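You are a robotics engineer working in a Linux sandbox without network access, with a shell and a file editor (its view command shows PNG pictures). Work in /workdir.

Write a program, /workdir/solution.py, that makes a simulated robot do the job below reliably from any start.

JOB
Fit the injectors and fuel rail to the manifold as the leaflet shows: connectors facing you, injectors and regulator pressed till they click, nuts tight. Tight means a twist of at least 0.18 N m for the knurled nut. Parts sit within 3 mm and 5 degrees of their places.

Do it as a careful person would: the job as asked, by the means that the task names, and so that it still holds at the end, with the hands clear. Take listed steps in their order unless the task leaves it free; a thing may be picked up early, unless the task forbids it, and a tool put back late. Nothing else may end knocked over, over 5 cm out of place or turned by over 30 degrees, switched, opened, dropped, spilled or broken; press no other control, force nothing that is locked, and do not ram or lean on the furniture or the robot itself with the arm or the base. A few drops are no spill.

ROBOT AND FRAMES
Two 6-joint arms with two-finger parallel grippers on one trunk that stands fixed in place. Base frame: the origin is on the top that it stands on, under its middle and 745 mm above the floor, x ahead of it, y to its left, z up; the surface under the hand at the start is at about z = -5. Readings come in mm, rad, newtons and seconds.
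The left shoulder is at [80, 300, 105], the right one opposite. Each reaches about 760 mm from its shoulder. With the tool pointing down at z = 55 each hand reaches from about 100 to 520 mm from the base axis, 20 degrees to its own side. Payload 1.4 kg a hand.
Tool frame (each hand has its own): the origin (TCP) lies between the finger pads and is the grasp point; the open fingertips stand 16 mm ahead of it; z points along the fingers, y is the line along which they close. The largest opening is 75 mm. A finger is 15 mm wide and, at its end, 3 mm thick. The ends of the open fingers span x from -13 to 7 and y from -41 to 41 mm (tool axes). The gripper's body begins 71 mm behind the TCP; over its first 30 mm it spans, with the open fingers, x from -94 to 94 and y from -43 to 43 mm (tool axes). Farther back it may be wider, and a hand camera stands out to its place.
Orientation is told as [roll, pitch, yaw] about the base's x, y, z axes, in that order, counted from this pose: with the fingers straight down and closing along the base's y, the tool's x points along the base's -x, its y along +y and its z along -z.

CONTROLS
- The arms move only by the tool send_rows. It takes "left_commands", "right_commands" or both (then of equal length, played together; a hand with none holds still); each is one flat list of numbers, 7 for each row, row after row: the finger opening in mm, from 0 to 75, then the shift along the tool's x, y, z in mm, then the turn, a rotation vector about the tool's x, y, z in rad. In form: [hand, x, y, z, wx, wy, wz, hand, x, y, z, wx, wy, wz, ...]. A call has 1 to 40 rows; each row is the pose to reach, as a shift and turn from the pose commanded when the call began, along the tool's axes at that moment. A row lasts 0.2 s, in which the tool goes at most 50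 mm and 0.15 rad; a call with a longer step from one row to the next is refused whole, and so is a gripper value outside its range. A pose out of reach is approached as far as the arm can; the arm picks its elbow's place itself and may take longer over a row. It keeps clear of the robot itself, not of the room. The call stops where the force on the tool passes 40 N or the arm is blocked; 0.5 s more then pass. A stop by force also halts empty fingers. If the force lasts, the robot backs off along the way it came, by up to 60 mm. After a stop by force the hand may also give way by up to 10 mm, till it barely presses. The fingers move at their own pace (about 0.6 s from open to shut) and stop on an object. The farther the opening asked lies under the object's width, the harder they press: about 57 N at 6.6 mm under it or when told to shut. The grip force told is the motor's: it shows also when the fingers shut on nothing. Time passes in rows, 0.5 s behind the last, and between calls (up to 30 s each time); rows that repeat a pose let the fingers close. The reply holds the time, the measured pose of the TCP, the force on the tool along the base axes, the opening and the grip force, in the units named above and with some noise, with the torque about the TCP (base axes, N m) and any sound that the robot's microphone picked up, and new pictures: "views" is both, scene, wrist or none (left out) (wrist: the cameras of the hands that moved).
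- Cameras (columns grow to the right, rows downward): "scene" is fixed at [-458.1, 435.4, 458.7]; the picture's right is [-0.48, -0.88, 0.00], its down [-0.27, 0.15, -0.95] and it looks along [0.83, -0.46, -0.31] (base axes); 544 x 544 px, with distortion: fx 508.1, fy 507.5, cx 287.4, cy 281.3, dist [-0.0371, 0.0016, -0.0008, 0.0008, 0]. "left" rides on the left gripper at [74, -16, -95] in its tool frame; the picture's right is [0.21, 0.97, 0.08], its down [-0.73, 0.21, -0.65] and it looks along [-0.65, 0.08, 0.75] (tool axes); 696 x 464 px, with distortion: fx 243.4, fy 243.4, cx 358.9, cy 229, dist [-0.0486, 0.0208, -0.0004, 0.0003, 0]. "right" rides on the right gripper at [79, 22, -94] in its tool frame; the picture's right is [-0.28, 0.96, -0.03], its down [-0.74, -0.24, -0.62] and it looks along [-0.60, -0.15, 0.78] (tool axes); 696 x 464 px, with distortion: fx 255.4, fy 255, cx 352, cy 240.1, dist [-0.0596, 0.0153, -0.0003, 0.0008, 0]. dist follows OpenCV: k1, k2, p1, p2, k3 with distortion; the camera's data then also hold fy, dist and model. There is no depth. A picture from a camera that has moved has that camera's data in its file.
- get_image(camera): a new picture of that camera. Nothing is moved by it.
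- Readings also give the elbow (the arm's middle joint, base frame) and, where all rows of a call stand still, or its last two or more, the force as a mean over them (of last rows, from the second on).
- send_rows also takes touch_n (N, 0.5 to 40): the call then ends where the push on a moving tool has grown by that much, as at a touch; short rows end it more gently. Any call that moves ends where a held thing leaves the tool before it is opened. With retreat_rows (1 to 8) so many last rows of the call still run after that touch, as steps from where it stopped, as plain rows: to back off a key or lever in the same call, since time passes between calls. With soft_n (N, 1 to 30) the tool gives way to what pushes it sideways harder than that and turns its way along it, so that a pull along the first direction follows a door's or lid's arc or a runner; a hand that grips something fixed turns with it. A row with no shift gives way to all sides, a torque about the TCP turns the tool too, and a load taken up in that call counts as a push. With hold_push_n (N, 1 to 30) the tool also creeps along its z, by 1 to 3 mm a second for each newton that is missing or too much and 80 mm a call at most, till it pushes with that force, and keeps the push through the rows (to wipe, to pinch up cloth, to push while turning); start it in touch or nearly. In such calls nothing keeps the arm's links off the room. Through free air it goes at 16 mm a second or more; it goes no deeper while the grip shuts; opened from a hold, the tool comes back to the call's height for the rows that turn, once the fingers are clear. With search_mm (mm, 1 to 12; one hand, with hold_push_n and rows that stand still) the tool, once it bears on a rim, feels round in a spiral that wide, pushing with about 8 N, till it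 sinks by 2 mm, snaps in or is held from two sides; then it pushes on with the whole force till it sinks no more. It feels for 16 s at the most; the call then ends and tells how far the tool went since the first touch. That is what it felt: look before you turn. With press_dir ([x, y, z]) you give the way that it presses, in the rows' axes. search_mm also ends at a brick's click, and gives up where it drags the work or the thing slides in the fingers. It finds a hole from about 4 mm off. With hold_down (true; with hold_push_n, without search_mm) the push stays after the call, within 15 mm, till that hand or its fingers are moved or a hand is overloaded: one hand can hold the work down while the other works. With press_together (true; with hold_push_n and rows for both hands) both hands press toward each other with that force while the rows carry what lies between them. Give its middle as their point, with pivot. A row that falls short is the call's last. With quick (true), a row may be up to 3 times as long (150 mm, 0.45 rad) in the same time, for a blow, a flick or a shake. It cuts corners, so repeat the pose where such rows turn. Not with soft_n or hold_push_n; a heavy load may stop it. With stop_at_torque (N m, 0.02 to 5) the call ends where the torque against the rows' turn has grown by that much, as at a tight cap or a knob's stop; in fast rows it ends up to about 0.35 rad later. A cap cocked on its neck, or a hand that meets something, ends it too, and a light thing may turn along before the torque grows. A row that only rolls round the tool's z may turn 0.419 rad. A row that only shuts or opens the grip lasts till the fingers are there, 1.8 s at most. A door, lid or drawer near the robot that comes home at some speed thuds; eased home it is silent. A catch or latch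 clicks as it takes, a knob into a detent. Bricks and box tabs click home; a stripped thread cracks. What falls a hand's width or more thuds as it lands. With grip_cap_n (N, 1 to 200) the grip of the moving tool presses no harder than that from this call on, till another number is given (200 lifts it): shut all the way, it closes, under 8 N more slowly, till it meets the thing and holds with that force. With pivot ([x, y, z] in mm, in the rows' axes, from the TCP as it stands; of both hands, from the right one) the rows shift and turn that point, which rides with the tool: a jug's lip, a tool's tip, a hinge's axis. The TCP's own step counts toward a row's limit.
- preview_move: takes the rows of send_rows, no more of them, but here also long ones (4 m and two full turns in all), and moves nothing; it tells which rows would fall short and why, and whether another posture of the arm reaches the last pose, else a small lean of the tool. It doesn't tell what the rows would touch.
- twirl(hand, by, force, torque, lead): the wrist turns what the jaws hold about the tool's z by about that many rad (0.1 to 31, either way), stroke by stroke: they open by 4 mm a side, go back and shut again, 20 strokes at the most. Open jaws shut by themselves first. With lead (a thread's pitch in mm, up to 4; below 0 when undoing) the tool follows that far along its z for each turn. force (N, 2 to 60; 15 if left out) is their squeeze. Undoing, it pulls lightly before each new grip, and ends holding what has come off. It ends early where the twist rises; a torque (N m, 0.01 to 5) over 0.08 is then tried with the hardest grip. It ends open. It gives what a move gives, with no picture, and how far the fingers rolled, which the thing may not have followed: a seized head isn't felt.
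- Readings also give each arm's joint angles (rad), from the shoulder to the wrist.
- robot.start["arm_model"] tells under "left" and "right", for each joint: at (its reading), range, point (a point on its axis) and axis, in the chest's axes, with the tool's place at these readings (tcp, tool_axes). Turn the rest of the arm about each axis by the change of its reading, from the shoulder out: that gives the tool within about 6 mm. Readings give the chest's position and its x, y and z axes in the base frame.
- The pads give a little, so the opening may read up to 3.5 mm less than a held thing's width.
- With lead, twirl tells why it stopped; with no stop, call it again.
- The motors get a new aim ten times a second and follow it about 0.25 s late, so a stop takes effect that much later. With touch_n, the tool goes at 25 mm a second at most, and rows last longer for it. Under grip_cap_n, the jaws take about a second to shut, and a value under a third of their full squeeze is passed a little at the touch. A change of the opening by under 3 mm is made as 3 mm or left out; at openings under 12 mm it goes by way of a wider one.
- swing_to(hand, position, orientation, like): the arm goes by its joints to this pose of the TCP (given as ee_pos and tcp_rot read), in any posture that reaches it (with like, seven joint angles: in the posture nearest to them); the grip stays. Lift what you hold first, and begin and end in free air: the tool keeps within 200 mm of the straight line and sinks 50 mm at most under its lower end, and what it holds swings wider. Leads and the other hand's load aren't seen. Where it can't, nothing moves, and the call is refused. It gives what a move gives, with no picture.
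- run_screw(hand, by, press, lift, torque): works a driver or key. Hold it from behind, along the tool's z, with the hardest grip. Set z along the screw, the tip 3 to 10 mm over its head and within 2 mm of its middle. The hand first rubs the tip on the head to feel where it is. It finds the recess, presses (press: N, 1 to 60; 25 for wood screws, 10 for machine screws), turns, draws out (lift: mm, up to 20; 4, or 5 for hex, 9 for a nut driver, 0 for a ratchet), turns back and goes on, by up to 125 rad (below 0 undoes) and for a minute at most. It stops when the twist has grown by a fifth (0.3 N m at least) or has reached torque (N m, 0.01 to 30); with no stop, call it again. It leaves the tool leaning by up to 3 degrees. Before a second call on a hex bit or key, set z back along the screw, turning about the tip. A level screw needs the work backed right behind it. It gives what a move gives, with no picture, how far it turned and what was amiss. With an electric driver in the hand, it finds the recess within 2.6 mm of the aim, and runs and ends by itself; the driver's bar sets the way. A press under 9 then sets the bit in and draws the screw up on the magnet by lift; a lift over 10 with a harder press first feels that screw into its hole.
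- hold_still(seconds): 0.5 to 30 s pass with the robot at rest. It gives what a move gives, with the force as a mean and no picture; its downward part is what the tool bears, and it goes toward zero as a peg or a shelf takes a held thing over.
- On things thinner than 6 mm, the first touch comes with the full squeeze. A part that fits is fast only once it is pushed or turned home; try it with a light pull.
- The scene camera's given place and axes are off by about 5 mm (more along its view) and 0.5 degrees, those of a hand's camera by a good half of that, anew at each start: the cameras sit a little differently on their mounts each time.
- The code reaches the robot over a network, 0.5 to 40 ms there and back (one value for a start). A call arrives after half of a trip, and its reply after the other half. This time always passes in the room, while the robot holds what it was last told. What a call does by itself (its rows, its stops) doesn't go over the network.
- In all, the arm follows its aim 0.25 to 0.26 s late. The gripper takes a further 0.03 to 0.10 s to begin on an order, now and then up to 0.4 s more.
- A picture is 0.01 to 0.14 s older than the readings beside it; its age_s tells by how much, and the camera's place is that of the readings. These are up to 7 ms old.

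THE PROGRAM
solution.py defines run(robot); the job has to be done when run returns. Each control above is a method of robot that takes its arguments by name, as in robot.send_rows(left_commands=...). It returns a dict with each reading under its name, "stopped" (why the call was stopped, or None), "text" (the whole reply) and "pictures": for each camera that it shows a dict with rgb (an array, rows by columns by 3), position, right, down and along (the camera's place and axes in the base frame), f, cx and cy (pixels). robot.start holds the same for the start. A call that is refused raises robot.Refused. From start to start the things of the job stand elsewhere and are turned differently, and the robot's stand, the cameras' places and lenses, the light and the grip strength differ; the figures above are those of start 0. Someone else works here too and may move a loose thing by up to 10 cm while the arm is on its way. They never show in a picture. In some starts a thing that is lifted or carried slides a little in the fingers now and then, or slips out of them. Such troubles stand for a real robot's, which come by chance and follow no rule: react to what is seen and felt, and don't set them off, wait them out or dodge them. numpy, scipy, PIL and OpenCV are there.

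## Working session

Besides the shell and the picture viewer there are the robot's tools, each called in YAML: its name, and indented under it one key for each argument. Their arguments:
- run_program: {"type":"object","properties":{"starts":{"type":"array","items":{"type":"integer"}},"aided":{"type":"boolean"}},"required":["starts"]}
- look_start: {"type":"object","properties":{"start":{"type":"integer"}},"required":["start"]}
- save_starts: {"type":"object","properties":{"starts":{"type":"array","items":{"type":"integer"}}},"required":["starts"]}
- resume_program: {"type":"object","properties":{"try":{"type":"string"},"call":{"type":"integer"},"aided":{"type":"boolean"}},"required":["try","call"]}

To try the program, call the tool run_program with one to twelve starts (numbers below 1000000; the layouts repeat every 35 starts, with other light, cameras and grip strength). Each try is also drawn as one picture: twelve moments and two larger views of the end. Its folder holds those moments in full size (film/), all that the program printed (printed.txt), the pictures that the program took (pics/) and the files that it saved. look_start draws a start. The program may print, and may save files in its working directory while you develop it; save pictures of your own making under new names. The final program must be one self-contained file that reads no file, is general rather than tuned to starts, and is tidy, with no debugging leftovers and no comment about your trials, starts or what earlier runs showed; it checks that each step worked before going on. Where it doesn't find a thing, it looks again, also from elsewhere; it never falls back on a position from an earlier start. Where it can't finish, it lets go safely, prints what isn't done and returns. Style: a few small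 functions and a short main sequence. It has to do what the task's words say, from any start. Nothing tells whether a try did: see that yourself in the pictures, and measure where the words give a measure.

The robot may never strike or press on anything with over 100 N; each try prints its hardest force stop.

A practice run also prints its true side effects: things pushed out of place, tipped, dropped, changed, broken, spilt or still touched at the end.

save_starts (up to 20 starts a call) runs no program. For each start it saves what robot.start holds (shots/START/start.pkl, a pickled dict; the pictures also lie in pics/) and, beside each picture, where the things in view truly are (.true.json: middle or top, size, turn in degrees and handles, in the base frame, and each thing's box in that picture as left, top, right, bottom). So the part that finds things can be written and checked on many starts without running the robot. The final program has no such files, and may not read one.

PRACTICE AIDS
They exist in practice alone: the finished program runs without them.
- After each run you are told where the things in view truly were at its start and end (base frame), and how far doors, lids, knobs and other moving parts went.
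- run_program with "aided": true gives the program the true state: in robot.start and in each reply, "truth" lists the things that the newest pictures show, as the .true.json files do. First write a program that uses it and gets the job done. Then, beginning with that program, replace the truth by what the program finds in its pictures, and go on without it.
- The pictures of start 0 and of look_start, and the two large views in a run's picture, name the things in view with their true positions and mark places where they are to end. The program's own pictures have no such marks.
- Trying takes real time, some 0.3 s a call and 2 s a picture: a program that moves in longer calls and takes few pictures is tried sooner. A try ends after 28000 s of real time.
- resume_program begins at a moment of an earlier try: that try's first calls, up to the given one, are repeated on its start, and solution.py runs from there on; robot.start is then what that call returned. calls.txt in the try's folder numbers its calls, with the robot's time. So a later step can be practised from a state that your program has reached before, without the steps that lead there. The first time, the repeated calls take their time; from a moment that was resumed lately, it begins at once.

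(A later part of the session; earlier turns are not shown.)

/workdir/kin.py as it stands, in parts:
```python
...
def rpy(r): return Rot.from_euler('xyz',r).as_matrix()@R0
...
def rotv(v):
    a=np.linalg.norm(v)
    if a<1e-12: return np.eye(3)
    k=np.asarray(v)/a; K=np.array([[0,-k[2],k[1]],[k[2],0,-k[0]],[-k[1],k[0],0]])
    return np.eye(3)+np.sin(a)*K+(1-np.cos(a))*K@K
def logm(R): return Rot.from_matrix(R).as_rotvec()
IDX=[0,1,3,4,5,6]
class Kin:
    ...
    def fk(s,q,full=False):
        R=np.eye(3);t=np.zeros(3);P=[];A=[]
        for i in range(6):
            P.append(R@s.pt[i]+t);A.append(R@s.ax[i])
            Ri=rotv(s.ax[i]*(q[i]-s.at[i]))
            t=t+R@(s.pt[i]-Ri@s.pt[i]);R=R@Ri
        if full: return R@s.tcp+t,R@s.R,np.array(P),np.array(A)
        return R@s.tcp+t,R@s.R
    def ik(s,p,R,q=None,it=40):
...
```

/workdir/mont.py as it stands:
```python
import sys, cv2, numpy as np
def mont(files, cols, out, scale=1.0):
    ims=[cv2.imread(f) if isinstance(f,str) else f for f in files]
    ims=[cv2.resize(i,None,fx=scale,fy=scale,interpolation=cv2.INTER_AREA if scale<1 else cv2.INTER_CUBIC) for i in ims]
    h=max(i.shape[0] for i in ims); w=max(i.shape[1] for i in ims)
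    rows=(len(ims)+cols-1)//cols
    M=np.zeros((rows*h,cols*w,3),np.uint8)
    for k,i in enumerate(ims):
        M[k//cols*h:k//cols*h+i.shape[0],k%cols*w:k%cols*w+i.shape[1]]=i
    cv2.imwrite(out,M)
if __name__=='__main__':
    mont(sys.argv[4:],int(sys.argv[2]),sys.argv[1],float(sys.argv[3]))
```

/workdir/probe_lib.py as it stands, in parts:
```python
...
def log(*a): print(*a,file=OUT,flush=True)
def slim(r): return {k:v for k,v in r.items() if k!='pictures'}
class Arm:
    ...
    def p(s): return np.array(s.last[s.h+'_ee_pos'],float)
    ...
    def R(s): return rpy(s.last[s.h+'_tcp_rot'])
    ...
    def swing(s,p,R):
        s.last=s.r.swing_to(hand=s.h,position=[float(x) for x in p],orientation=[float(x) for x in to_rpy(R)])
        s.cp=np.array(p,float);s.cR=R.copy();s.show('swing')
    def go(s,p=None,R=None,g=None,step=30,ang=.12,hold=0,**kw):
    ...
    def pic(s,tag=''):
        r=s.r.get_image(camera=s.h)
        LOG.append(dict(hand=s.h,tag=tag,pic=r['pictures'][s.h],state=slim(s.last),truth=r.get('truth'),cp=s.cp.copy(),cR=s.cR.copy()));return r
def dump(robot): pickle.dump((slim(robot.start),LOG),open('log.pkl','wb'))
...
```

```bash
cd /workdir; d=$(ls -d runs/* | tail -1); cut -c1-260 $d/out.txt | grep -v -E '^(left|right|chest)_' | sed 's/right t//;s/left t//' | head -75
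```

```text
{'stopped': None, 'text': 'right hand would fall short: row 1 (row 1: joint 4 at its end (1 is at the shoulder); short by 275.0 mm and 0.0 rad; no clear posture reaches the last pose from here)', 'right hand would fall short': 'row 1 (row 1: joint 4 at its end
every row is in reach
swing  1.0 cmd [ 380. -250.  180.] [ 0.  -0.2  0. ] err [ 0.3 -0.8  0.4] [0.005 0.006 0.001] F [1.6, -0.1, 1.5] w 75.1 None
t: 1.0
chest position: [-0.1, -0.0, 105.0]
chest axes: [[1.0, 0.0, 0.0], [0.0, 1.0, 0.0], [0.0, 0.0, 1.0]]
  2.1 cmd [ 380. -250.  180.] [ 0.  -0.2  0. ] err [ 0.3 -0.6  0.5] [0.005 0.006 0.003] F [2.2, -0.4, 1.1] w 75.1 None
  3.3 cmd [ 380. -250.  180.] [ 0.  -0.2  0. ] err [ 0.3 -0.6  0.5] [0.005 0.006 0.003] F [1.2, -0.1, 1.0] w 75.1 None
swing  4.2 cmd [ 330. -150.  175.] [ 0.  -0.1  0.3] err [ 3.1 -0.9  3.1] [ 0.006 -0.021 -0.001] F [0.1, 0.3, 0.1] w 75.1 None
  5.3 cmd [ 330. -150.  175.] [ 0.  -0.1  0.3] err [ 1.6 -0.7  3. ] [ 0.005 -0.016 -0.   ] F [0.0, 0.3, -0.4] w 75.1 None
  6.1 cmd [ 331. -150.  175.] [ 0.  -0.1  0.3] err [ 0.8 -0.6  1.9] [ 0.004 -0.012  0.   ] F [-0.8, -0.8, 0.1] w 75.1 None
  6.9 cmd [ 332. -150.  175.] [ 0.  -0.1  0.3] err [-0.2 -0.6  1.9] [ 0.004 -0.012  0.   ] F [-0.6, 0.0, -0.2] w 75.1 None
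  7.7 cmd [ 333. -150.  175.] [ 0.  -0.1  0.3] err [-0.6 -0.9 -0.5] [-0.    -0.005 -0.   ] F [-0.9, -0.3, -1.6] w 75.1 None
  8.6 cmd [ 334. -150.  175.] [ 0.  -0.1  0.3] err [-1.3 -1.3 -0.3] [-0.    -0.005 -0.001] F [-0.8, -1.1, -1.6] w 75.1 None
  9.3 cmd [ 336. -150.  175.] [ 0.  -0.1  0.3] err [-0.9 -0.6  0.1] [-0.    -0.005 -0.001] F [-1.3, -0.2, -0.9] w 75.1 None
  10.1 cmd [ 338. -150.  175.] [ 0.  -0.1  0.3] err [-1.3 -0.1  0.3] [-0.    -0.006 -0.003] F [-1.1, -0.5, -0.7] w 75.1 None
  10.9 cmd [ 337. -150.  175.] [ 0.  -0.1  0.3] err [-0.3  0.1  0.4] [-0.    -0.006 -0.002] F [-0.8, 0.0, -0.5] w 75.1 None
  11.6 cmd [ 336. -150.  175.] [ 0.  -0.1  0.3] err [0.4 0.8 0.4] [-0.    -0.005 -0.002] F [-0.4, -0.1, -0.6] w 75.1 None
  12.4 cmd [ 335. -150.  175.] [ 0.  -0.1  0.3] err [1.4 0.9 0.4] [-0.    -0.005 -0.002] F [0.6, 0.3, -0.1] w 75.1 None
  13.2 cmd [ 334. -150.  175.] [ 0.  -0.1  0.3] err [2.1 1.3 0.5] [-0.    -0.005 -0.   ] F [1.5, 0.3, 1.1] w 75.1 None
  14.0 cmd [ 333. -150.  175.] [ 0.  -0.1  0.3] err [ 2.4  1.2 -0.2] [-0.002 -0.002 -0.   ] F [0.9, 0.9, 0.3] w 75.1 None
  14.7 cmd [ 332. -150.  175.] [ 0.  -0.1  0.3] err [ 2.5  0.5 -1. ] [-0.004  0.001  0.001] F [1.9, 0.4, 0.3] w 75.1 None
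  15.5 cmd [ 330. -150.  175.] [ 0.  -0.1  0.3] err [ 2.6 -0.3 -1.9] [-0.006  0.006 -0.   ] F [2.3, 0.2, 1.7] w 75.1 None
  16.3 cmd [ 328. -150.  175.] [ 0.  -0.1  0.3] err [ 1.4 -1.1 -1.4] [-0.006  0.007 -0.   ] F [0.9, 0.7, 1.2] w 75.1 None
  17.1 cmd [ 326. -150.  175.] [ 0.  -0.1  0.3] err [ 2.   0.1 -0.7] [-0.006  0.006 -0.   ] F [1.2, -0.7, 0.7] w 75.1 None
  17.8 cmd [ 330. -150.  175.] [ 0.  -0.1  0.3] err [-1.9 -0.7 -1.1] [-0.006  0.007 -0.001] F [0.0, 0.0, 0.4] w 75.1 None
  18.6 cmd [ 330. -149.  175.] [ 0.  -0.1  0.3] err [-2.1 -1.4 -1.2] [-0.006  0.007 -0.   ] F [-0.8, -0.9, -0.1] w 75.1 None
  19.4 cmd [ 330. -148.  175.] [ 0.  -0.1  0.3] err [-1.9 -1.9 -1.1] [-0.006  0.006 -0.   ] F [-0.9, -0.4, -0.7] w 75.1 None
  20.2 cmd [ 330. -147.  175.] [ 0.  -0.1  0.3] err [-1.6 -2.6 -0.6] [-0.006  0.005 -0.   ] F [-1.2, 0.2, -0.3] w 75.1 None
  21.0 cmd [ 330. -146.  175.] [ 0.  -0.1  0.3] err [-1.5 -2.4  0.3] [-0.002  0.    -0.   ] F [-1.1, -2.2, -0.3] w 75.1 None
  21.7 cmd [ 330. -144.  175.] [ 0.  -0.1  0.3] err [-1.5 -2.9  0.2] [-0.002  0.    -0.   ] F [-0.7, -1.0, 0.0] w 75.1 None
  22.5 cmd [ 330. -142.  175.] [ 0.  -0.1  0.3] err [-0.9 -2.5  0.4] [ 0.    -0.001 -0.   ] F [-0.9, -0.2, -0.6] w 75.1 None
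  23.3 cmd [ 330. -143.  175.] [ 0.  -0.1  0.3] err [-0.9 -1.6  0.4] [ 0.    -0.001 -0.   ] F [-0.2, -1.0, -1.3] w 75.1 None
  24.1 cmd [ 330. -144.  175.] [ 0.  -0.1  0.3] err [-0.8 -0.8  0.5] [ 0.    -0.001 -0.001] F [-0.3, 0.9, -0.4] w 75.1 None
  24.9 cmd [ 330. -145.  175.] [ 0.  -0.1  0.3] err [-0.5 -0.5  0.5] [ 0.    -0.001 -0.003] F [0.5, -0.5, -0.1] w 75.1 None
  25.6 cmd [ 330. -146.  175.] [ 0.  -0.1  0.3] err [-0.3  0.1  0.5] [ 0.    -0.001 -0.003] F [1.0, -0.8, 0.9] w 75.1 None
  26.4 cmd [ 330. -147.  175.] [ 0.  -0.1  0.3] err [-0.1  0.9  0.5] [ 0.    -0.001 -0.003] F [-0.5, 0.2, 0.4] w 75.1 None
  27.2 cmd [ 330. -148.  175.] [ 0.  -0.1  0.3] err [0.  1.8 0.6] [ 0.    -0.001 -0.003] F [1.3, 0.0, 0.4] w 75.1 None
  28.0 cmd [ 330. -150.  175.] [ 0.  -0.1  0.3] err [ 0.1  1.7 -0.3] [-0.002  0.001 -0.001] F [0.5, 0.1, 0.5] w 75.1 None
  28.7 cmd [ 330. -152.  175.] [ 0.  -0.1  0.3] err [ 0.1  1.3 -1.3] [-0.006  0.006 -0.002] F [0.7, 0.4, 0.8] w 75.1 None
  29.5 cmd [ 330. -154.  175.] [ 0.  -0.1  0.3] err [ 0.1  1.2 -2.1] [-0.007  0.007 -0.002] F [1.0, 0.5, 0.5] w 75.1 None
  30.3 cmd [ 330. -150.  175.] [ 0.  -0.1  0.3] err [-0.7 -1.4 -2. ] [-0.008  0.009  0.002] F [-0.4, 0.9, -0.6] w 75.1 None
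  31.1 cmd [ 330. -150.  176.] [ 0.  -0.1  0.3] err [-0.6 -1.6 -2.8] [-0.007  0.007 -0.   ] F [0.3, 0.2, 0.0] w 75.1 None
  31.9 cmd [ 330. -150.  177.] [ 0.  -0.1  0.3] err [-0.6 -1.5 -3.6] [-0.007  0.007  0.002] F [0.1, 0.0, 0.0] w 75.1 None
  32.6 cmd [ 330. -150.  178.] [ 0.  -0.1  0.3] err [ 0.3 -1.3 -3.3] [-0.005  0.005 -0.   ] F [0.7, 0.6, -0.2] w 75.1 None
  33.4 cmd [ 330. -150.  179.] [ 0.  -0.1  0.3] err [ 0.7 -0.9 -2.7] [-0.003  0.001  0.002] F [-0.5, -0.6, -0.8] w 75.1 None
  34.2 cmd [ 330. -150.  181.] [ 0.  -0.1  0.3] err [ 0.4 -0.8 -2.7] [-0.003  0.001  0.002] F [-0.5, -1.0, -0.2] w 75.1 None
  35.0 cmd [ 330. -150.  183.] [ 0.  -0.1  0.3] err [ 0.  -0.7 -1.9] [-0.002 -0.001  0.002] F [-0.5, -1.7, 0.0] w 75.1 None
  35.7 cmd [ 330. -150.  182.] [ 0.  -0.1  0.3] err [ 0.3 -1.  -0.8] [-0.002 -0.002 -0.   ] F [0.7, 0.7, 1.3] w 75.1 None
  36.5 cmd [ 330. -150.  181.] [ 0.  -0.1  0.3] err [ 0.2 -0.8  0.1] [-0.002 -0.002 -0.   ] F [1.5, 0.0, 1.2] w 75.1 None
  37.3 cmd [ 330. -150.  180.] [ 0.  -0.1  0.3] err [ 0.2 -0.8  1.1] [-0.002 -0.002 -0.   ] F [0.5, -0.4, 0.1] w 75.1 None
  38.1 cmd [ 330. -150.  179.] [ 0.  -0.1  0.3] err [-0.2 -1.1 -0.4] [-0.004  0.001  0.002] F [0.9, 0.7, 0.5] w 75.1 None
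  38.8 cmd [ 330. -150.  178.] [ 0.  -0.1  0.3] err [ 0.1 -0.8  0.6] [-0.004  0.001  0.002] F [0.5, 0.1, 0.8] w 75.1 None
  39.6 cmd [ 330. -150.  177.] [ 0.  -0.1  0.3] err [ 0.2 -0.5  0.7] [-0.004  0.001  0.002] F [1.1, -0.3, 0.5] w 75.1 None
  40.4 cmd [ 330. -150.  175.] [ 0.  -0.1  0.3] err [ 0.4 -0.4  0.2] [-0.004  0.001  0.002] F [1.1, 0.9, -0.1] w 75.1 None
  41.2 cmd [ 330. -150.  173.] [ 0.  -0.1  0.3] err [ 0.5 -0.6  0.1] [-0.005  0.005  0.002] F [0.8, -0.8, 0.0] w 75.1 None
  42.0 cmd [ 330. -150.  171.] [ 0.  -0.1  0.3] err [ 0.4 -0.6  0.2] [-0.005  0.007  0.002] F [1.2, 0.3, 1.0] w 75.1 None
  42.7 cmd [ 330. -150.  175.] [ 0.  -0.1  0.3] err [-0.3 -1.  -3.7] [-0.008  0.009  0.002] F [-0.2, -1.2, -0.1] w 75.1 None
  44.1 cmd [ 330. -150.  190.] [ 0.  -0.3  0. ] err [ 0.6  0.2 -1. ] [-0.002  0.012  0.006] F [1.1, 0.1, 1.6] w 75.1 None
  45.7 cmd [333.9 -58.4 176.6] [-0.244 -0.367  0.283] err [-1.8 -1.6  1.4] [ 0.013  0.003 -0.   ] F [-0.8, -2.0, -0.9] w 75.1 None
  48.3 cmd [403.9 -48.9 182.4] [-0.001 -0.397  1.237] err [-0.9  0.7  2. ] [ 0.002 -0.013  0.001] F [-1.2, -0.8, -2.1] w 75.1 None
  50.6 cmd [387.  -34.6 196.5] [ 0.554 -0.371  0.315] err [ 0.2  0.4 -4.9] [-0.017  0.006  0.004] F [1.9, 0.6, 0.7] w 75.1 None
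  52.0 cmd [352.8   4.4 180. ] [ 0.323 -0.385  0.246] err [ 0.6 -0.2 -2.4] [-0.005  0.011  0.003] F [1.2, 0.6, 0.0] w 75.1 None
  54.0 cmd [ 354.6 -145.7  214.1] [ 0.707 -0.235 -0.151] err [ 3.7  1.7 -1.4] [-0.005 -0.005 -0.001] F [1.1, 0.0, -0.1] w 75.1 None
  57.0 cmd [ 306.8 -212.3  223.9] [-0.057 -0.478  1.218] err [3.3 0.5 0.4] [ 0.008  0.002 -0.005] F [0.3, 0.5, 0.5] w 75.1 None
  59.0 cmd [342.  -60.5 228.1] [-0.342 -0.403  1.566] err [-2.3 -5.4 -0.3] [-0.009  0.007  0.001] F [-0.4, -0.1, -1.2] w 75.1 None
  63.4 cmd [ 353.2 -194.8  177.4] [ 0.515  0.025 -0.571] err [ 0.2 -0.3 -2.3] [-0.009  0.008  0.005] F [0.0, 0.5, 0.3] w 75.1 None
  65.8 cmd [281.8 -42.2 179.3] [ 0.421 -0.33   0.221] err [-2.4 -4.6 -2.6] [-0.001  0.016 -0.012] F [-0.2, -1.1, -0.3] w 75.1 None
  68.8 cmd [438.6 -83.  193.9] [-0.166 -0.657  1.652] err [-1.8 -0.2  0.8] [-0.002 -0.006 -0.002] F [-1.4, -0.6, -1.4] w 75.1 None
  71.8 cmd [ 351.2 -194.9  205.9] [ 0.127 -0.556  0.255] err [ 2.5  2.5 -0.2] [ 0.003 -0.005  0.013] F [2.2, 0.7, -0.1] w 75.1 None
  74.1 cmd [311.9 -48.7 178.5] [-0.017 -0.672  1.18 ] err [-1.1 -4.6  0.3] [-0.004  0.002 -0.021] F [0.4, -0.4, 0.3] w 75.1 None
  77.3 cmd [401.3 -29.  214.1] [ 0.244 -0.249 -0.236] err [-2.3  1.   2.4] [ 0.006 -0.005  0.012] F [-1.3, -0.9, -1.6] w 75.1 None
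  79.3 cmd [ 296.7 -102.1  185.8] [ 0.401  0.248 -0.663] err [ 1.2  0.5 -1.4] [-0.011 -0.001  0.009] F [0.8, 0.0, 0.4] w 75.1 None
  82.9 cmd [ 397.9 -195.8  178.6] [ 0.057 -0.538  0.881] err [-0.4 -1.   1.9] [-0.003 -0.001 -0.001] F [1.2, -0.8, 1.0] w 75.1 None
  86.3 cmd [345.2 -56.9 204.8] [-0.467  0.321  2.045] err [-0.3 -2.2  3. ] [ 0.018  0.003 -0.01 ] F [0.1, -1.0, 0.4] w 75.1 None
```

```bash
cd /workdir; cat > vis0.py <<'E'
import numpy as np, cv2
from kin import *
class Cam:
    def __init__(s,pic):
        s.rgb=pic['rgb'];s.p=np.array(pic['position'],float)
        u,_,v=np.linalg.svd(np.array([pic['right'],pic['down'],pic['along']],float).T);s.R=u@v
        s.f=np.array([pic['f'],pic.get('fy',pic['f'])]);s.c=np.array([pic['cx'],pic['cy']]);s.d=np.array(pic.get('dist',[0]*5),float)
        s.K=np.array([[s.f[0],0,s.c[0]],[0,s.f[1],s.c[1]],[0,0,1]])
    def pix(s,X):
        x=X[...,0]/X[...,2];y=X[...,1]/X[...,2];r=x*x+y*y;k1,k2,p1,p2,k3=s.d
        g=1+r*(k1+r*(k2+r*k3))
        return np.stack([x*g+2*p1*x*y+p2*(r+2*x*x),y*g+p1*(r+2*y*y)+2*p2*x*y],-1)*s.f+s.c
    def proj(s,P): return s.pix((np.asarray(P,float)-s.p)@s.R)
    def norm(s,uv): return cv2.undistortPointsIter(np.asarray(uv,float).reshape(-1,1,2),s.K,s.d,None,None,(3,20,1e-8)).reshape(-1,2)
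    def ray(s,uv):
        n=s.norm(uv);d=np.c_[n,np.ones(len(n))]@s.R.T;return d/np.linalg.norm(d,axis=1)[:,None]
    def onz(s,uv,z):
        d=s.ray(uv);return s.p+d*((z-s.p[2])/d[:,2])[:,None]
E
python3 - <<'E'
from vis0 import *
from mont import mont
st,LOG=pickle.load(open('runs/006_start1/log.pkl','rb'))
C=[l for l in LOG if l['tag']=='cal']
mont([l['pic']['rgb'][...,::-1].copy() for l in C[1:48:4]],3,'v/a.png',.8)
for l in C[::8]:
    c=Cam(l['pic']);h=l['hand'];R=rpy(l['state'][h+'_tcp_rot']);p=np.array(l['state'][h+'_ee_pos'])
    print(h,np.round(R.T@(c.p-p),1),np.round((R.T@c.R).T.ravel(),3),c.f,c.c,c.d)
E
```

```text
right [ 77.4  22.7 -92.1] [-0.216  0.972 -0.087 -0.748 -0.222 -0.626 -0.628 -0.071  0.775] [259.9 259.7] [352.1 242.5] [-0.0343  0.0105 -0.0002 -0.0006  0.    ]
right [ 77.5  22.4 -92.2] [-0.216  0.973 -0.087 -0.748 -0.222 -0.625 -0.627 -0.07   0.776] [259.9 259.7] [352.1 242.5] [-0.0343  0.0105 -0.0002 -0.0006  0.    ]
right [ 77.5  22.5 -92.4] [-0.216  0.973 -0.086 -0.749 -0.222 -0.625 -0.627 -0.071  0.776] [259.9 259.7] [352.1 242.5] [-0.0343  0.0105 -0.0002 -0.0006  0.    ]
left [ 86.9 -17.1 -97.8] [ 0.28   0.959  0.055 -0.675  0.237 -0.699 -0.683  0.158  0.713] [248.3 247.9] [355.6 231.3] [-0.0627  0.0168  0.0009 -0.0016  0.    ]
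left [ 87.1 -17.5 -97.8] [ 0.28   0.958  0.054 -0.675  0.237 -0.699 -0.682  0.159  0.713] [248.3 247.9] [355.6 231.3] [-0.0627  0.0168  0.0009 -0.0016  0.    ]
left [ 87.  -17.3 -97.8] [ 0.281  0.958  0.055 -0.674  0.238 -0.699 -0.683  0.159  0.713] [248.3 247.9] [355.6 231.3] [-0.0627  0.0168  0.0009 -0.0016  0.    ]
```

View /workdir/v/a.png

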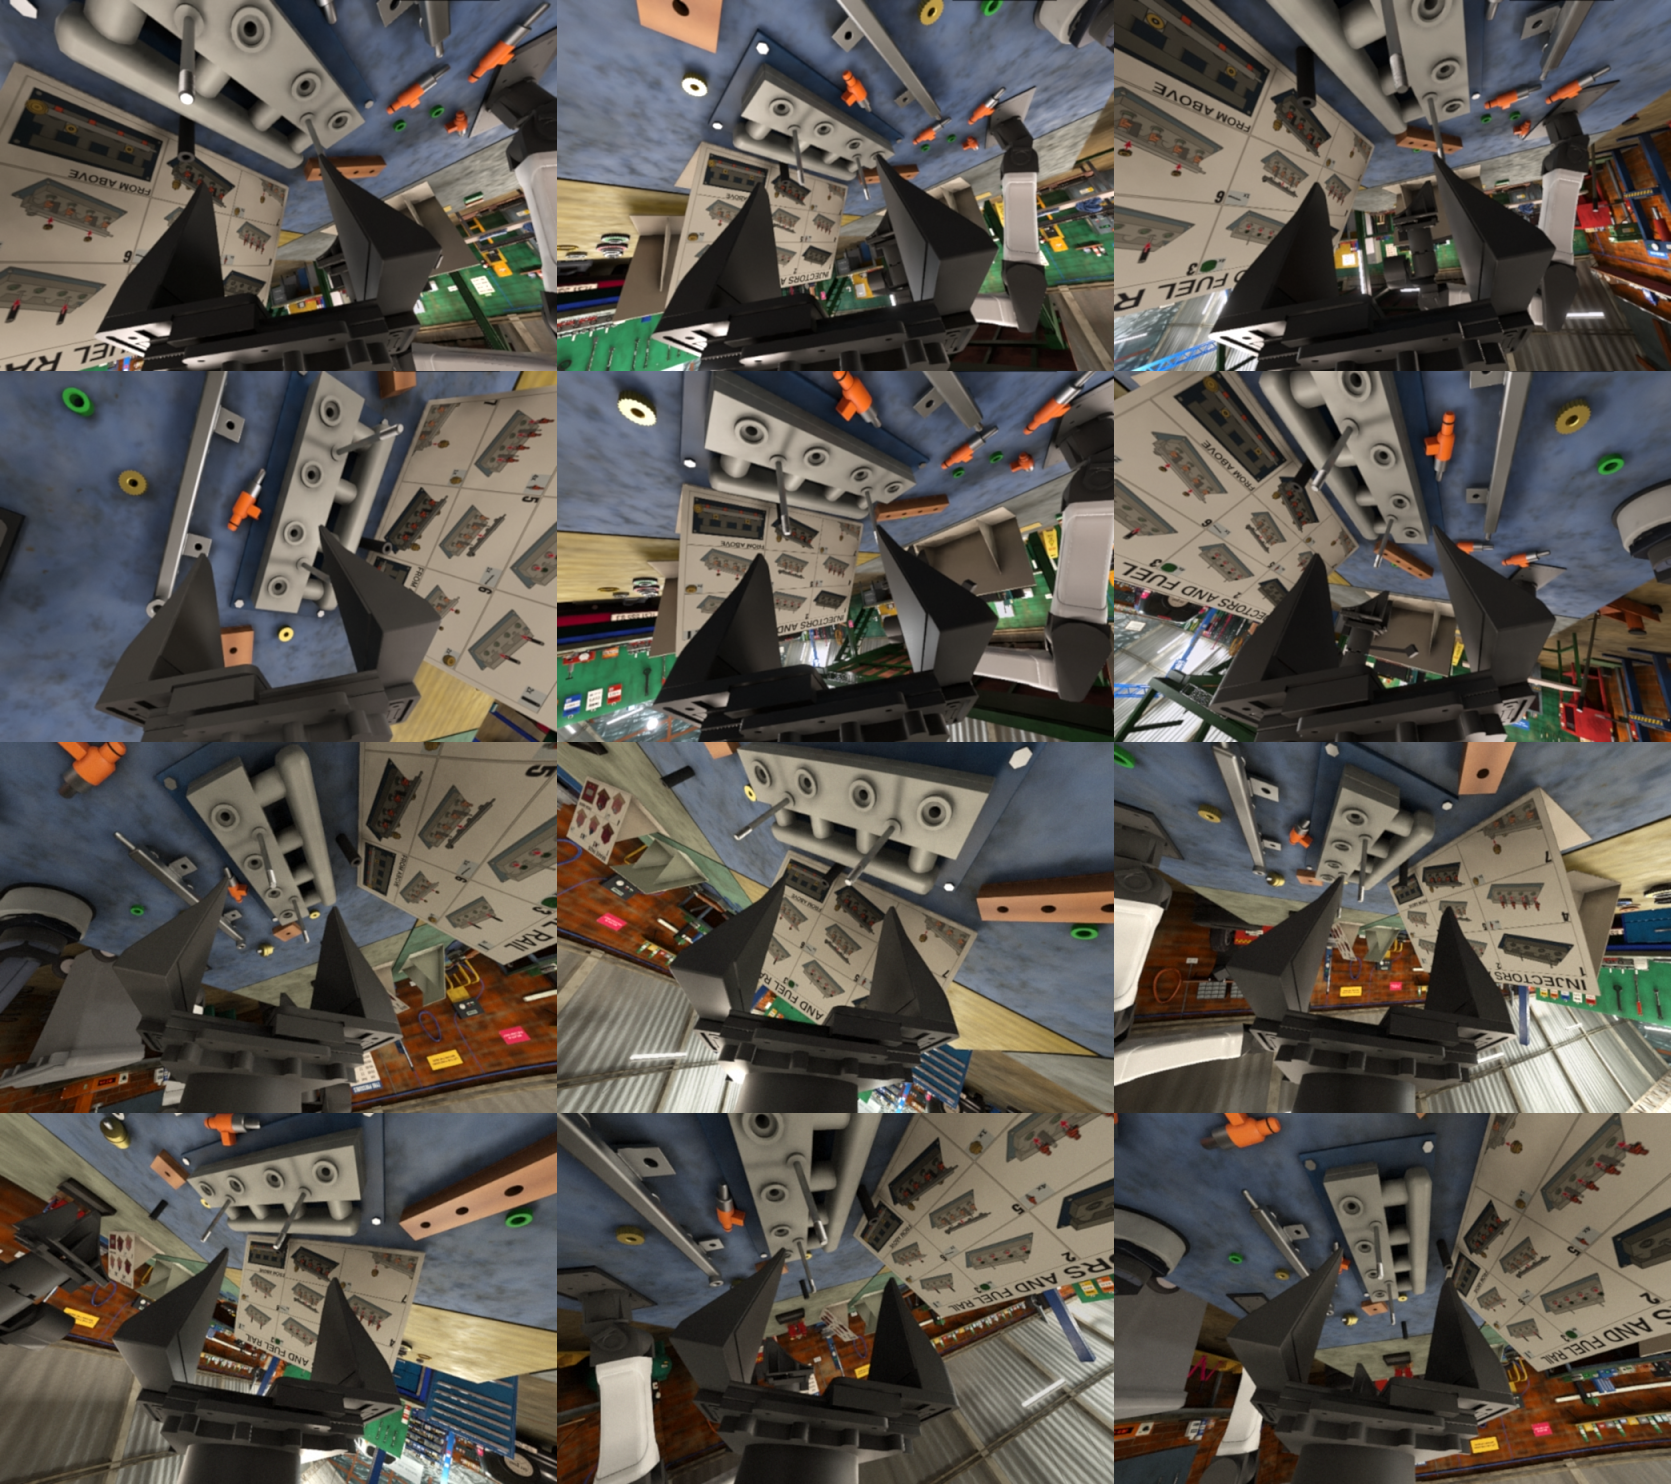

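```bash
cd /workdir
cat > sfm.py <<'E'
from vis0 import *
import sys,scipy.sparse as sp,scipy.sparse.linalg as sl
def gripmask(C):
    M={}
    for h in('left','right'):
        I=np.array([l['pic']['rgb'].max(2) for l in C if l['hand']==h])
        if len(I)==0: continue
        m=np.zeros(I.shape[1:],np.uint8);l=[l for l in C if l['hand']==h][0];c=Cam(l['pic'])
        R=rpy(l['state'][h+'_tcp_rot']);p=np.array(l['state'][h+'_ee_pos'])
        for sg in(1,-1):
            P=np.array([[x,sg*y,z] for x,y,z in[(8,35,18),(-8,35,18),(8,44,18),(22,35,-55),(22,75,-55),(-22,35,-55),(-22,75,-55),(22,70,-75)]])
            cv2.fillConvexPoly(m,cv2.convexHull(c.proj(P@R.T+p).astype(np.int32)),1)
        P=np.array([[x,y,z] for x in(25,-25) for y in(-70,70) for z in(-55,-100)]);cv2.fillConvexPoly(m,cv2.convexHull(c.proj(P@R.T+p).astype(np.int32)),1)
        M[h]=1-cv2.dilate(m,np.ones((15,15)))
    return M
def sfm(C,sp_=8.,sr=.08):
    cams=[Cam(l['pic']) for l in C];M=gripmask(C);F=[]
    sift=cv2.SIFT_create(2500,contrastThreshold=.015)
    for l,c in zip(C,cams):
        g=cv2.createCLAHE(2,(6,4)).apply(cv2.cvtColor(c.rgb,cv2.COLOR_RGB2GRAY))
        k,d=sift.detectAndCompute(g,M[l['hand']]);d=np.sqrt(d/d.sum(1,keepdims=True))
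        F.append((c.norm(np.array([x.pt for x in k])-.25),d))
    par={}
    def find(a):
        while par.setdefault(a,a)!=a: par[a]=par[par[a]];a=par[a]
        return a
    for i in range(len(C)):
        for j in range(i):
            if cams[i].R[:,2]@cams[j].R[:,2]<.5: continue
            S=F[i][1]@F[j][1].T;b=S.argmax(1);s1=S.max(1);mut=S.argmax(0)[b]==np.arange(len(b));S[np.arange(len(b)),b]=0
            ok=mut&((1-s1)<.55*(1-S.max(1)));a=np.nonzero(ok)[0];b=b[ok]
            if len(a)<20: continue
            E,m=cv2.findEssentialMat(F[i][0][a],F[j][0][b],np.eye(3),cv2.USAC_ACCURATE,.999,.8/250)
            if m is None or m.sum()<18: continue
            for x,y in zip(a[m.ravel()>0],b[m.ravel()>0]): par[find((i,x))]=find((j,y))
    T={}
    for a in list(par): T.setdefault(find(a),[]).append(a)
    T=[t for t in T.values() if len(t)>=3 and len({i for i,_ in t})==len(t)]
    ci=np.array([i for t in T for i,_ in t]);pi=np.array([k for k,t in enumerate(T) for _ in t]);uv=np.array([F[i][0][x] for t in T for i,x in t])
    P=np.array([c.p for c in cams]);R=np.array([c.R for c in cams]);P0=P.copy();R0_=R.copy()
    # inverse depth about origin O
    O=P.mean(0);X=np.zeros((len(T),4))
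    for k,t in enumerate(T):
        A=[]
        for i,x in t:
            Pm=np.c_[R[i].T,-R[i].T@(P[i]-O)/300];u=F[i][0][x];A+=[u[0]*Pm[2]-Pm[0],u[1]*Pm[2]-Pm[1]]
        v=np.linalg.svd(np.array(A))[2][-1]
        X[k]=v*np.sign(Pm[2]@v)
    n=len(C)
    for it in range(60):
        Y=np.einsum('nji,nj->ni',R[ci],X[pi,:3]-X[pi,3:]*(P[ci]-O)/300);z=np.maximum(Y[:,2:],.02)
        r=(Y[:,:2]/z-uv)*250;e=np.linalg.norm(r,axis=1);sc=max(.6,20*.8**it);w=1/(1+(e/sc)**2)/.4*(Y[:,2]>.02)
        if it<45:w=np.sqrt(w/.4)
        D=np.zeros((len(ci),2,3));D[:,0,0]=D[:,1,1]=1;D[:,:,2]=-Y[:,:2]/z;D*=(250/z*w[:,None])[:,:,None]
        DR=np.einsum('nab,ncb->nac',D,R[ci]);W=X[pi,:3]-X[pi,3:]*(P[ci]-O)/300
        Jc=np.concatenate([-DR*X[pi,3][:,None,None]/300,np.cross(DR,W[:,None,:])],2)
        Jp=np.concatenate([DR,-np.einsum('nac,nc->na',DR,(P[ci]-O)/300)[:,:,None]],2);r=r*w[:,None]
        V=np.zeros((len(T),4,4));np.add.at(V,pi,np.einsum('nai,naj->nij',Jp,Jp));V+=X[:,:,None]*X[:,None,:]*1e6+np.eye(4)*10
        gp=np.zeros((len(T),4));np.add.at(gp,pi,np.einsum('nai,na->ni',Jp,r))
        U=np.zeros((n,6,6));np.add.at(U,ci,np.einsum('nai,naj->nij',Jc,Jc));gc=np.zeros((n,6));np.add.at(gc,ci,np.einsum('nai,na->ni',Jc,r))
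        pw=np.r_[[1/sp_**2]*3,[1/sr**2]*3];U+=np.diag(pw);gc+=pw*np.c_[P-P0,Rot.from_matrix(R@R0_.transpose(0,2,1)).as_rotvec()]
        Wm=np.zeros((len(T),n,6,4));Wm[pi,ci]=np.einsum('nai,naj->nij',Jc,Jp);Wm=Wm.reshape(len(T),6*n,4)
        Vi=np.linalg.inv(V);WV=Wm@Vi;a=WV.transpose(1,0,2).reshape(6*n,-1);b=Wm.transpose(1,0,2).reshape(6*n,-1)
        import scipy.linalg
        dc=-np.linalg.solve(scipy.linalg.block_diag(*U)-a@b.T,gc.ravel()-a@gp.ravel())
        dp=-np.einsum('nij,nj->ni',Vi,gp+np.einsum('nki,k->ni',Wm,dc));dc=dc.reshape(n,6)
        P+=dc[:,:3];R=Rot.from_rotvec(dc[:,3:]).as_matrix()@R;X+=dp;X/=np.linalg.norm(X,axis=1)[:,None]
    print('tracks',len(T),'median px',np.median(e),'inl per cam',np.bincount(ci[e<1],minlength=n))
    return P,R,np.bincount(ci[e<1],minlength=n)
if __name__=='__main__':
    st,LOG=pickle.load(open(sys.argv[1]+'/log.pkl','rb'))
    C=[l for l in LOG if l['tag']=='cal']
    P,R,n=sfm(C);pickle.dump((P,R,n),open(sys.argv[1]+'/sfm.pkl','wb'))
    np.set_printoptions(suppress=True,linewidth=200)
    for l,p,r in list(zip(C,P,R))[::2]:
        c=Cam(l['pic']);h=l['hand'];tcp=np.array(l['state'][h+'_ee_pos']);dR=r@c.R.T
        print(h[0],np.round(l['state'][h+'_joint angles'],2)[IDX],'cam',np.round(p-c.p,1),'tcp',np.round(p+dR@(tcp-c.p)-tcp,1),'rot',np.round(np.degrees(logm(dR)),2))
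E
time python3 sfm.py runs/006_start1
```

```text
tracks 2849 median px 0.2312600185807383 inl per cam [167 369 163 144 225 341 361 329 128 249 276 303 262 153 300 212 385 366
 270 366 364 312 348 230 195 199 406 282 284 180 177 192 336 249 408 183
 253 246 172 198 284 402 154 167 338 321 271 258]
r [0.84 0.34 1.22 1.39 1.96 0.56] cam [ 7.1 -0.2  5.3] tcp [ 4.2 -4.6  0.7] rot [ 1.09  2.25 -2.86]
r [0.48 0.36 1.23 1.11 1.09 0.17] cam [ 5.6 -3.6  5.1] tcp [ 4.  -5.6  0.7] rot [ 1.09  3.52 -2.03]
r [ 0.16 -0.01  1.65  1.04  0.98  0.37] cam [ 5.3 -3.4  4. ] tcp [ 2.3 -3.8 -0.6] rot [ 2.38  3.34 -1.85]
r [ 0.76  0.07  1.4   1.17  1.54 -0.73] cam [-0.4 -2.2 -1.3] tcp [ 0.7 -3.2 -2.1] rot [ 1.16  3.18 -2.04]
r [ 0.68 -0.04  1.72  0.99  1.33  0.46] cam [ 6.8 -4.3  4.1] tcp [ 4.6 -7.4 -0.6] rot [ 0.78  3.15 -2.43]
r [ 0.29 -0.16  1.71  1.03  1.45  0.02] cam [1.  2.2 1.9] tcp [-0.2  0.6 -2.3] rot [ 2.59  2.55 -1.72]
r [0.61 0.55 0.75 1.48 1.58 0.8 ] cam [ 6.3 -4.   5.6] tcp [ 1.8 -6.4  0.7] rot [ 1.11  2.74 -2.34]
r [ 0.19  0.09  1.54  1.12  1.2  -0.63] cam [-0.4  3.3  1.4] tcp [0.4 2.  0.4] rot [ 2.6   2.93 -2.14]
r [ 0.65  0.4   1.12  1.18  1.4  -0.53] cam [ 1.1 -1.   2.6] tcp [ 1.7 -2.5  0.7] rot [ 1.09  3.2  -2.04]
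r [0.31 0.18 1.43 1.13 1.4  0.24] cam [ 3.6 -0.2  5.2] tcp [ 0.9 -1.6  0.6] rot [ 2.19  2.71 -2.17]
r [ 0.53 -0.08  1.68  1.04  1.66 -0.9 ] cam [-2.   3.5 -4.2] tcp [-1.9  3.5 -4.1] rot [ 2.29  2.74 -1.75]
r [ 0.74 -0.23  1.73  1.18  1.75 -0.51] cam [-0.4  1.4 -2.5] tcp [-0.1 -0.1 -4.2] rot [ 1.61  2.67 -2.  ]
l [0.64 0.28 1.19 1.22 1.66 0.57] cam [-0.6  5.1 -2.6] tcp [1.6 4.7 2.8] rot [-0.31 -2.53 -0.08]
l [ 0.78  0.12  1.44  1.09  1.81 -1.13] cam [-6.9 -2.5  0.1] tcp [-4.5 -3.8  3.1] rot [-0.87 -2.13 -0.18]
l [ 0.99  0.08  1.54  0.97  1.63 -0.74] cam [-5.1 -1.9 -0.3] tcp [-3.7 -2.8  3.1] rot [-1.14 -1.9  -0.03]
l [ 0.75  0.04  1.44  1.47  1.75 -0.11] cam [-0.7 -0.6 -4.6] tcp [ 2.4 -1.9  0.3] rot [-0.89 -2.41 -0.07]
l [ 0.58 -0.29  1.79  1.04  1.52 -0.45] cam [-0.7  0.6  0.4] tcp [0.7 0.4 5.4] rot [-0.6  -2.55  0.05]
l [ 0.7  -0.27  1.88  0.96  1.48 -0.75] cam [-2.3 -0.9  0.9] tcp [-0.8 -1.4  4.7] rot [-0.76 -2.48 -0.  ]
l [ 0.8   0.59  0.83  1.28  1.72 -0.61] cam [-3.6 -2.  -1.1] tcp [-1.4 -2.8  3. ] rot [-0.79 -2.26 -0.01]
l [0.44 0.18 1.32 1.35 0.99 0.18] cam [ 0.1  3.6 -6.5] tcp [ 3.3  3.3 -2.3] rot [ 0.09 -2.8  -0.27]
l [ 0.7  -0.29  1.95  0.93  1.72 -0.63] cam [-2.2 -0.7 -0.2] tcp [-0.4 -1.5  4.7] rot [-0.88 -2.42 -0.06]
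l [0.68 0.49 0.97 1.32 1.69 0.9 ] cam [-3.1  4.8 -3.2] tcp [-0.1  3.6  1.5] rot [-0.35 -2.47 -0.4 ]
l [ 1.14  0.24  1.27  1.3   2.   -0.68] cam [-7.  -3.2 -4. ] tcp [-5.1 -5.  -0.2] rot [-1.34 -1.7  -0.14]
l [ 0.35  0.09  1.46  1.43  1.13 -1.04] cam [ 0.4 -0.9  0.3] tcp [ 2.1 -1.1  1.6] rot [ 0.12 -2.86 -0.41]
real	0m15.168s
user	0m26.258s
sys	0m0.593s
```

```bash
cd /workdir; cat > fitkin.py <<'E'
from vis0 import *
import sys
from scipy.optimize import least_squares
np.set_printoptions(suppress=True,linewidth=200,precision=2)
d=sys.argv[1]
st,LOG=pickle.load(open(d+'/log.pkl','rb'));C=[l for l in LOG if l['tag']=='cal'];P,R,n=pickle.load(open(d+'/sfm.pkl','rb'))
K={h:Kin(st,h) for h in('left','right')}
def tau(k,q):
    p,Rr,Pt,A=k.fk(q,True)
    com=[(Pt[1]+Pt[2])/2,(Pt[2]+Pt[3])/2,Pt[4],p-Rr[:,2]*110];m=[1.2,1.0,.5,.8];last=[1,2,3,5]
    return np.array([sum(mm*9.81e-3*np.cross(c-Pt[i],[0,0,-1])@A[i] for c,mm,L in zip(com,m,last) if i<=L) for i in range(6)])
D=[]
for l in C:
    h=l['hand'];k=K[h];c=Cam(l['pic']);p=np.array(l['state'][h+'_ee_pos']);Rr=rpy(l['state'][h+'_tcp_rot']);q0=np.array(l['state'][h+'_joint angles'])[IDX]
    q=k.ik(p,Rr,q0)[0];qc=k.ik(l['cp'],l['cR'],q0)[0]
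    D.append((h,q,Rr.T@(c.p-p),Rr.T@c.R,tau(k,q),qc-q,q-q0))
print('ik-read',np.abs([x[6] for x in D]).max(0)*1000)
print('cmd-read mrad');print(np.array([x[5] for x in D])[::4]*1000)
def res(x,use):
    out=[];Rg=rotv(x[3:6]);pri=[]
    for (h,q,cp,cR,t,fr,_),p,r in zip(D,P,R):
        a=x[7+(h=='left')*30:][:30]
        qq=q+a[:6]+use[0]*a[12:18]*t*.01+use[1]*a[18:24]*np.tanh(fr/.001)+use[2]*a[24:30]*np.tanh(t/.05)
        pp,RR=K[h].fk(qq);pc=pp+RR@(cp+a[6:9]*100);Rc=RR@rotv(a[9:12])@cR
        out.append(np.r_[(Rg@(p-[350,0,250])*(1+x[6])+[350,0,250]+x[:3]*100-pc)/.3,logm(Rg@r@Rc.T)/.001])
    pw=np.r_[[1/.05]*6,[1/.03]*3,[1/.005]*3,[1/.5]*6,[1/.02]*12]
    return np.r_[np.ravel(out),x[7:37]*pw,x[37:]*pw]
for use in((0,0,0),(1,0,0),(1,1,0),(1,0,1),(1,1,1)):
    s=least_squares(res,np.zeros(67),args=(use,),loss='soft_l1',max_nfev=12);e=s.fun[:6*len(D)].reshape(-1,6)
    print(use,'rms mm',e[:,:3].std(0)*.3,'deg',np.degrees(e[:,3:].std(0)*.001))
    if use in((0,0,0),(1,1,1)):
      print(' gauge',s.x[:3]*100,np.degrees(s.x[3:6]),s.x[6]*100)
      for a in(s.x[7:37],s.x[37:]): print('  off',np.degrees(a[:6]),'cam',a[6:9]*100,np.degrees(a[9:12]),'\n   flex',a[12:18]*10,'fric',np.degrees(a[18:24]),'lash',np.degrees(a[24:]))
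pickle.dump(s.x,open(d+'/kin.pkl','wb'))
E
time python3 fitkin.py runs/006_start1
```

```text
ik-read [1.56 4.39 6.41 3.27 2.34 2.22]
cmd-read mrad
[[  4.52  17.04 -15.6    7.    12.04   1.94]
 [ -6.14  -9.56   4.86  11.67  -8.22  -4.25]
 [ 10.33  11.36 -20.27  -2.41   7.43  -6.02]
 [ -3.7   10.9   -8.95   5.72   4.69   7.46]
 [ -5.58  11.86 -14.01  -3.99  -7.66   2.91]
 [ -2.23  -8.63   8.01 -10.67   7.14  -3.65]
 [  0.21   3.13   0.53 -15.2  -12.68  -1.42]
 [  7.94   9.67 -10.12  -5.55  10.02  -7.85]
 [  6.23 -11.31  14.98 -11.16   4.56 -11.23]
 [  6.81   3.87  -0.26   1.16  -5.79  -9.92]
 [  4.84  -6.43   8.4   -7.34   5.37 -10.92]
 [  4.8    4.73  11.38 -10.38  10.04 -10.36]]
(0, 0, 0) rms mm [1.31 1.24 1.25] deg [0.15 0.33 0.14]
 gauge [-0.05 -5.14  1.67] [-0.3   0.25 -0.78] -0.002761090923284089
  off [-1.91  0.1   0.02  1.85 -2.19  1.17] cam [-4.23 -0.77 -2.11] [ 0.12 -0.16  0.95] 
   flex [-0.  0.  0. -0. -0.  0.] fric [ 0. -0. -0. -0.  0.  0.] lash [-0. -0.  0.  0. -0. -0.]
  off [ 0.99 -1.14  1.37 -2.13  0.09 -0.58] cam [-2.99  1.72 -1.25] [-0.54  0.18 -0.37] 
   flex [0. 0. 0. 0. 0. 0.] fric [0. 0. 0. 0. 0. 0.] lash [0. 0. 0. 0. 0. 0.]
(1, 0, 0) rms mm [1.32 1.24 1.24] deg [0.15 0.33 0.14]
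(1, 1, 0) rms mm [1.84 1.81 1.41] deg [0.19 0.17 0.12]
(1, 0, 1) rms mm [2.1  2.77 1.93] deg [0.21 0.22 0.16]
(1, 1, 1) rms mm [1.79 2.37 1.63] deg [0.15 0.13 0.15]
 gauge [ 0.11 -1.07  0.41] [-0.12  0.33 -0.54] 0.3484938385437901
  off [-1.5   0.31 -0.24  0.76 -2.08  1.38] cam [-2.07 -0.04 -0.9 ] [-0.02  0.15  1.06] 
   flex [ 0.  0. -0.  0.  0. -0.] fric [-0.12 -0.01  0.07 -0.   -0.06 -0.07] lash [-0.    0.3  -0.24  0.76  0.3  -0.01]
  off [ 0.47 -0.58  0.53 -0.9   0.64 -0.52] cam [-0.27  0.56  0.13] [-0.04 -0.24  0.09] 
   flex [-0.    0.01  0.   -0.    0.    0.  ] fric [ 0.06  0.02 -0.07 -0.06 -0.07 -0.04] lash [ 0.   -0.58  0.52 -0.89 -0.04  0.26]
real	0m23.634s
user	0m26.883s
sys	0m0.130s
```

```bash
cd /workdir; sed -i "s/loss='soft_l1',max_nfev=12/method='lm',max_nfev=600/" fitkin.py; sed -i "s/^print('cmd-read.*//; s/if use in((0,0,0),(1,1,1)):/if use in((0,0,0),(1,0,0),(1,1,1)):/" fitkin.py; time python3 fitkin.py runs/006_start1; python3 - <<'E'
from kin import *
np.set_printoptions(suppress=True,linewidth=200,precision=2)
st,LOG=pickle.load(open('runs/006_start1/log.pkl','rb'))
for l in [l for l in LOG if l['tag']=='cal'][::6]:
    h=l['hand'];k=Kin(st,h);p,R=k.fk(np.array(l['state'][h+'_joint angles'])[IDX]);print(h,p-l['state'][h+'_ee_pos'],np.degrees(logm(R@rpy(l['state'][h+'_tcp_rot']).T)))
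E
```

```text
ik-read [1.56 4.39 6.41 3.27 2.34 2.22]
(0, 0, 0) rms mm [0.41 0.61 0.52] deg [0.11 0.08 0.14]
 gauge [ -1.59 -12.08   9.31] [-0.52  0.35 -1.58] 0.2747800041271104
  off [-2.51 -0.52 -0.19  2.91 -1.93  2.2 ] cam [-3.77 -2.8  -7.18] [ 0.13 -0.24  0.05] 
   flex [0. 0. 0. 0. 0. 0.] fric [0. 0. 0. 0. 0. 0.] lash [0. 0. 0. 0. 0. 0.]
  off [ 1.78 -0.5  -0.36 -1.38  0.4  -0.2 ] cam [-4.51  1.89 -3.04] [-0.09 -0.12 -0.01] 
   flex [0. 0. 0. 0. 0. 0.] fric [0. 0. 0. 0. 0. 0.] lash [0. 0. 0. 0. 0. 0.]
(1, 0, 0) rms mm [0.46 0.55 0.37] deg [0.06 0.06 0.13]
 gauge [ -2.32 -11.84   8.61] [-0.52  0.57 -1.53] 0.2876410394798164
  off [-2.45 -0.79 -0.22  2.86 -2.05  2.27] cam [-3.47 -2.98 -6.98] [ 0.14 -0.07  0.05] 
   flex [ 0.    0.75  0.24  3.91 12.1   6.1 ] fric [0. 0. 0. 0. 0. 0.] lash [0. 0. 0. 0. 0. 0.]
  off [ 1.83 -0.89 -0.67 -1.31  0.34 -0.06] cam [-4.36  2.11 -2.71] [-0.08 -0.04 -0.02] 
   flex [ 0.    0.95  1.42  2.74  6.02 11.59] fric [0. 0. 0. 0. 0. 0.] lash [0. 0. 0. 0. 0. 0.]
(1, 1, 0) rms mm [0.4  0.35 0.31] deg [0.05 0.05 0.06]
(1, 0, 1) rms mm [0.47 0.56 0.37] deg [0.05 0.06 0.13]
(1, 1, 1) rms mm [0.41 0.35 0.31] deg [0.05 0.05 0.05]
 gauge [ -1.6  -12.01   8.09] [-0.51  0.63 -1.53] 0.18185096528772113
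  off [-2.54 -0.57  0.18  2.33 -2.11  2.21] cam [-3.75 -2.9  -7.49] [ 0.12 -0.07  0.05] 
   flex [ 0.    0.72 -0.87  3.4  10.88 -3.53] fric [-0.15 -0.05 -0.04 -0.04 -0.04 -0.05] lash [ 0.   -0.09  0.03  0.34  0.04  0.01]
  off [ 1.76 -0.56 -0.47 -1.49  0.29 -0.09] cam [-4.64  2.06 -3.17] [-0.08 -0.1  -0.03] 
   flex [ 0.    0.77  1.06  1.83  6.02 -4.54] fric [-0.14 -0.02 -0.01 -0.01 -0.07 -0.03] lash [ 0.   -0.09 -0.07  0.06 -0.01  0.08]
right [-0.44 -0.36 -0.03] [0.01 0.05 0.  ]
right [-0.12 -0.11  0.02] [ 0.07  0.08 -0.02]
right [-0.61  0.05  0.23] [ 0.05 -0.05  0.04]
right [-0.42 -0.11  0.43] [-0.03 -0.07  0.03]
left [-0.34 -0.4  -0.36] [ 0.02  0.04 -0.19]
left [ 0.07  0.05 -0.01] [-0.08 -0.02  0.06]
left [0.   0.04 0.51] [-0.04 -0.02 -0.02]
left [ 0.23 -0.    0.21] [-0.07 -0.03  0.07]
real	0m21.125s
user	0m20.981s
sys	0m0.132s
```

```bash
cd /workdir
cat >> probe_lib.py <<'E'
def goq(s,q,g=None,hold=0,step=35,ang=.12,**kw):
    if g is not None:s.g=g
    q=np.array(q,float);q0=s.k.ik(s.cp,s.cR,s.q)[0]
    for n in range(1,40):
        T=[s.k.fk(q0+(q-q0)*i/n) for i in range(n+1)]
        if all(np.linalg.norm(a[0]-b[0])<step and np.linalg.norm(logm(a[1].T@b[1]))<ang for a,b in zip(T,T[1:])):break
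    rows=[]
    for p,R in T[1:]+T[-1:]*hold: rows+=[s.g,*(s.cR.T@(p-s.cp)),*logm(s.cR.T@R)]
    s.last=s.r.send_rows(**{s.h+'_commands':[float(x) for x in rows]},**kw);s.cp,s.cR=T[-1];s.cq=q
    if 'short' in s.last['text'] or s.last['stopped']: log('!!',[x for x in s.last['text'].split('\n') if 'short' in x],s.last['stopped'])
def rec(s,tag): LOG.append(dict(hand=s.h,tag=tag,state=slim(s.last),cp=s.cp.copy(),cR=s.cR.copy()))
Arm.goq=goq;Arm.rec=rec
E
cat > p3.py <<'E'
def run(robot):
    L=Arm(robot,'left');A=Arm(robot,'right')
    A.swing((380,-330,140),rpy((0,-.3,0)));L.swing((380,300,160),rpy((0,-.3,0)))
    q=A.k.ik(A.cp,A.cR)[0]
    for d in (.03,.06,.065,.07,.06,.05,.04,.035,.03,0,-.03,-.035,-.04,-.02,-.01,0,.005,.01):
        A.goq(q+d*np.array([1,-1,1,1,1,1]));A.rec('fr')
    A.goq(q,g=0,hold=2);A.goq(q+.03,hold=0);A.rec('h0');A.goq(q+.03,hold=3);A.rec('h1');A.goq(q+.03,hold=10);A.rec('h2')
    for o in ((0,-.4,0),(.4,-.1,0)):
        A.go((400,-400,40),rpy(o))
        for z in (20,10,5,0,-4,-8,-12,-16,-20,-12,-4,10,40): A.go((400,-400,z),hold=2);A.rec('press')
    A.go((380,-330,170),rpy((0,-.3,0)),g=75)
    # right hand poses in front of the left camera
    L.swing((300,190,190),rotv([0,0,-1.2])@rpy((0,-.6,0)));L.go(hold=1)
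    for yaw,roll in ((1.2,0),(1.2,1.5),(1.2,-1.5),(.6,1.5),(.6,-.8),(.9,.7)):
      for g in (75,0):
        R=rotv([0,0,yaw])@rpy((0,-.5,0))@rotv([0,0,roll])
        try: A.swing((290,20,185),R)
        except robot.Refused as e: log('ref',yaw,roll);continue
        A.go(g=g,hold=3);L.pic('grip');LOG[-1]['other']=slim(A.last);A.pic('own')
    for g in (10,20,30,40,50,60): A.go(g=g,hold=3);A.pic('own');L.go(g=g,hold=3);L.pic('own')
    dump(robot)
E
cat kin.py probe_lib.py p3.py > solution.py
```

```text
(no output)
```

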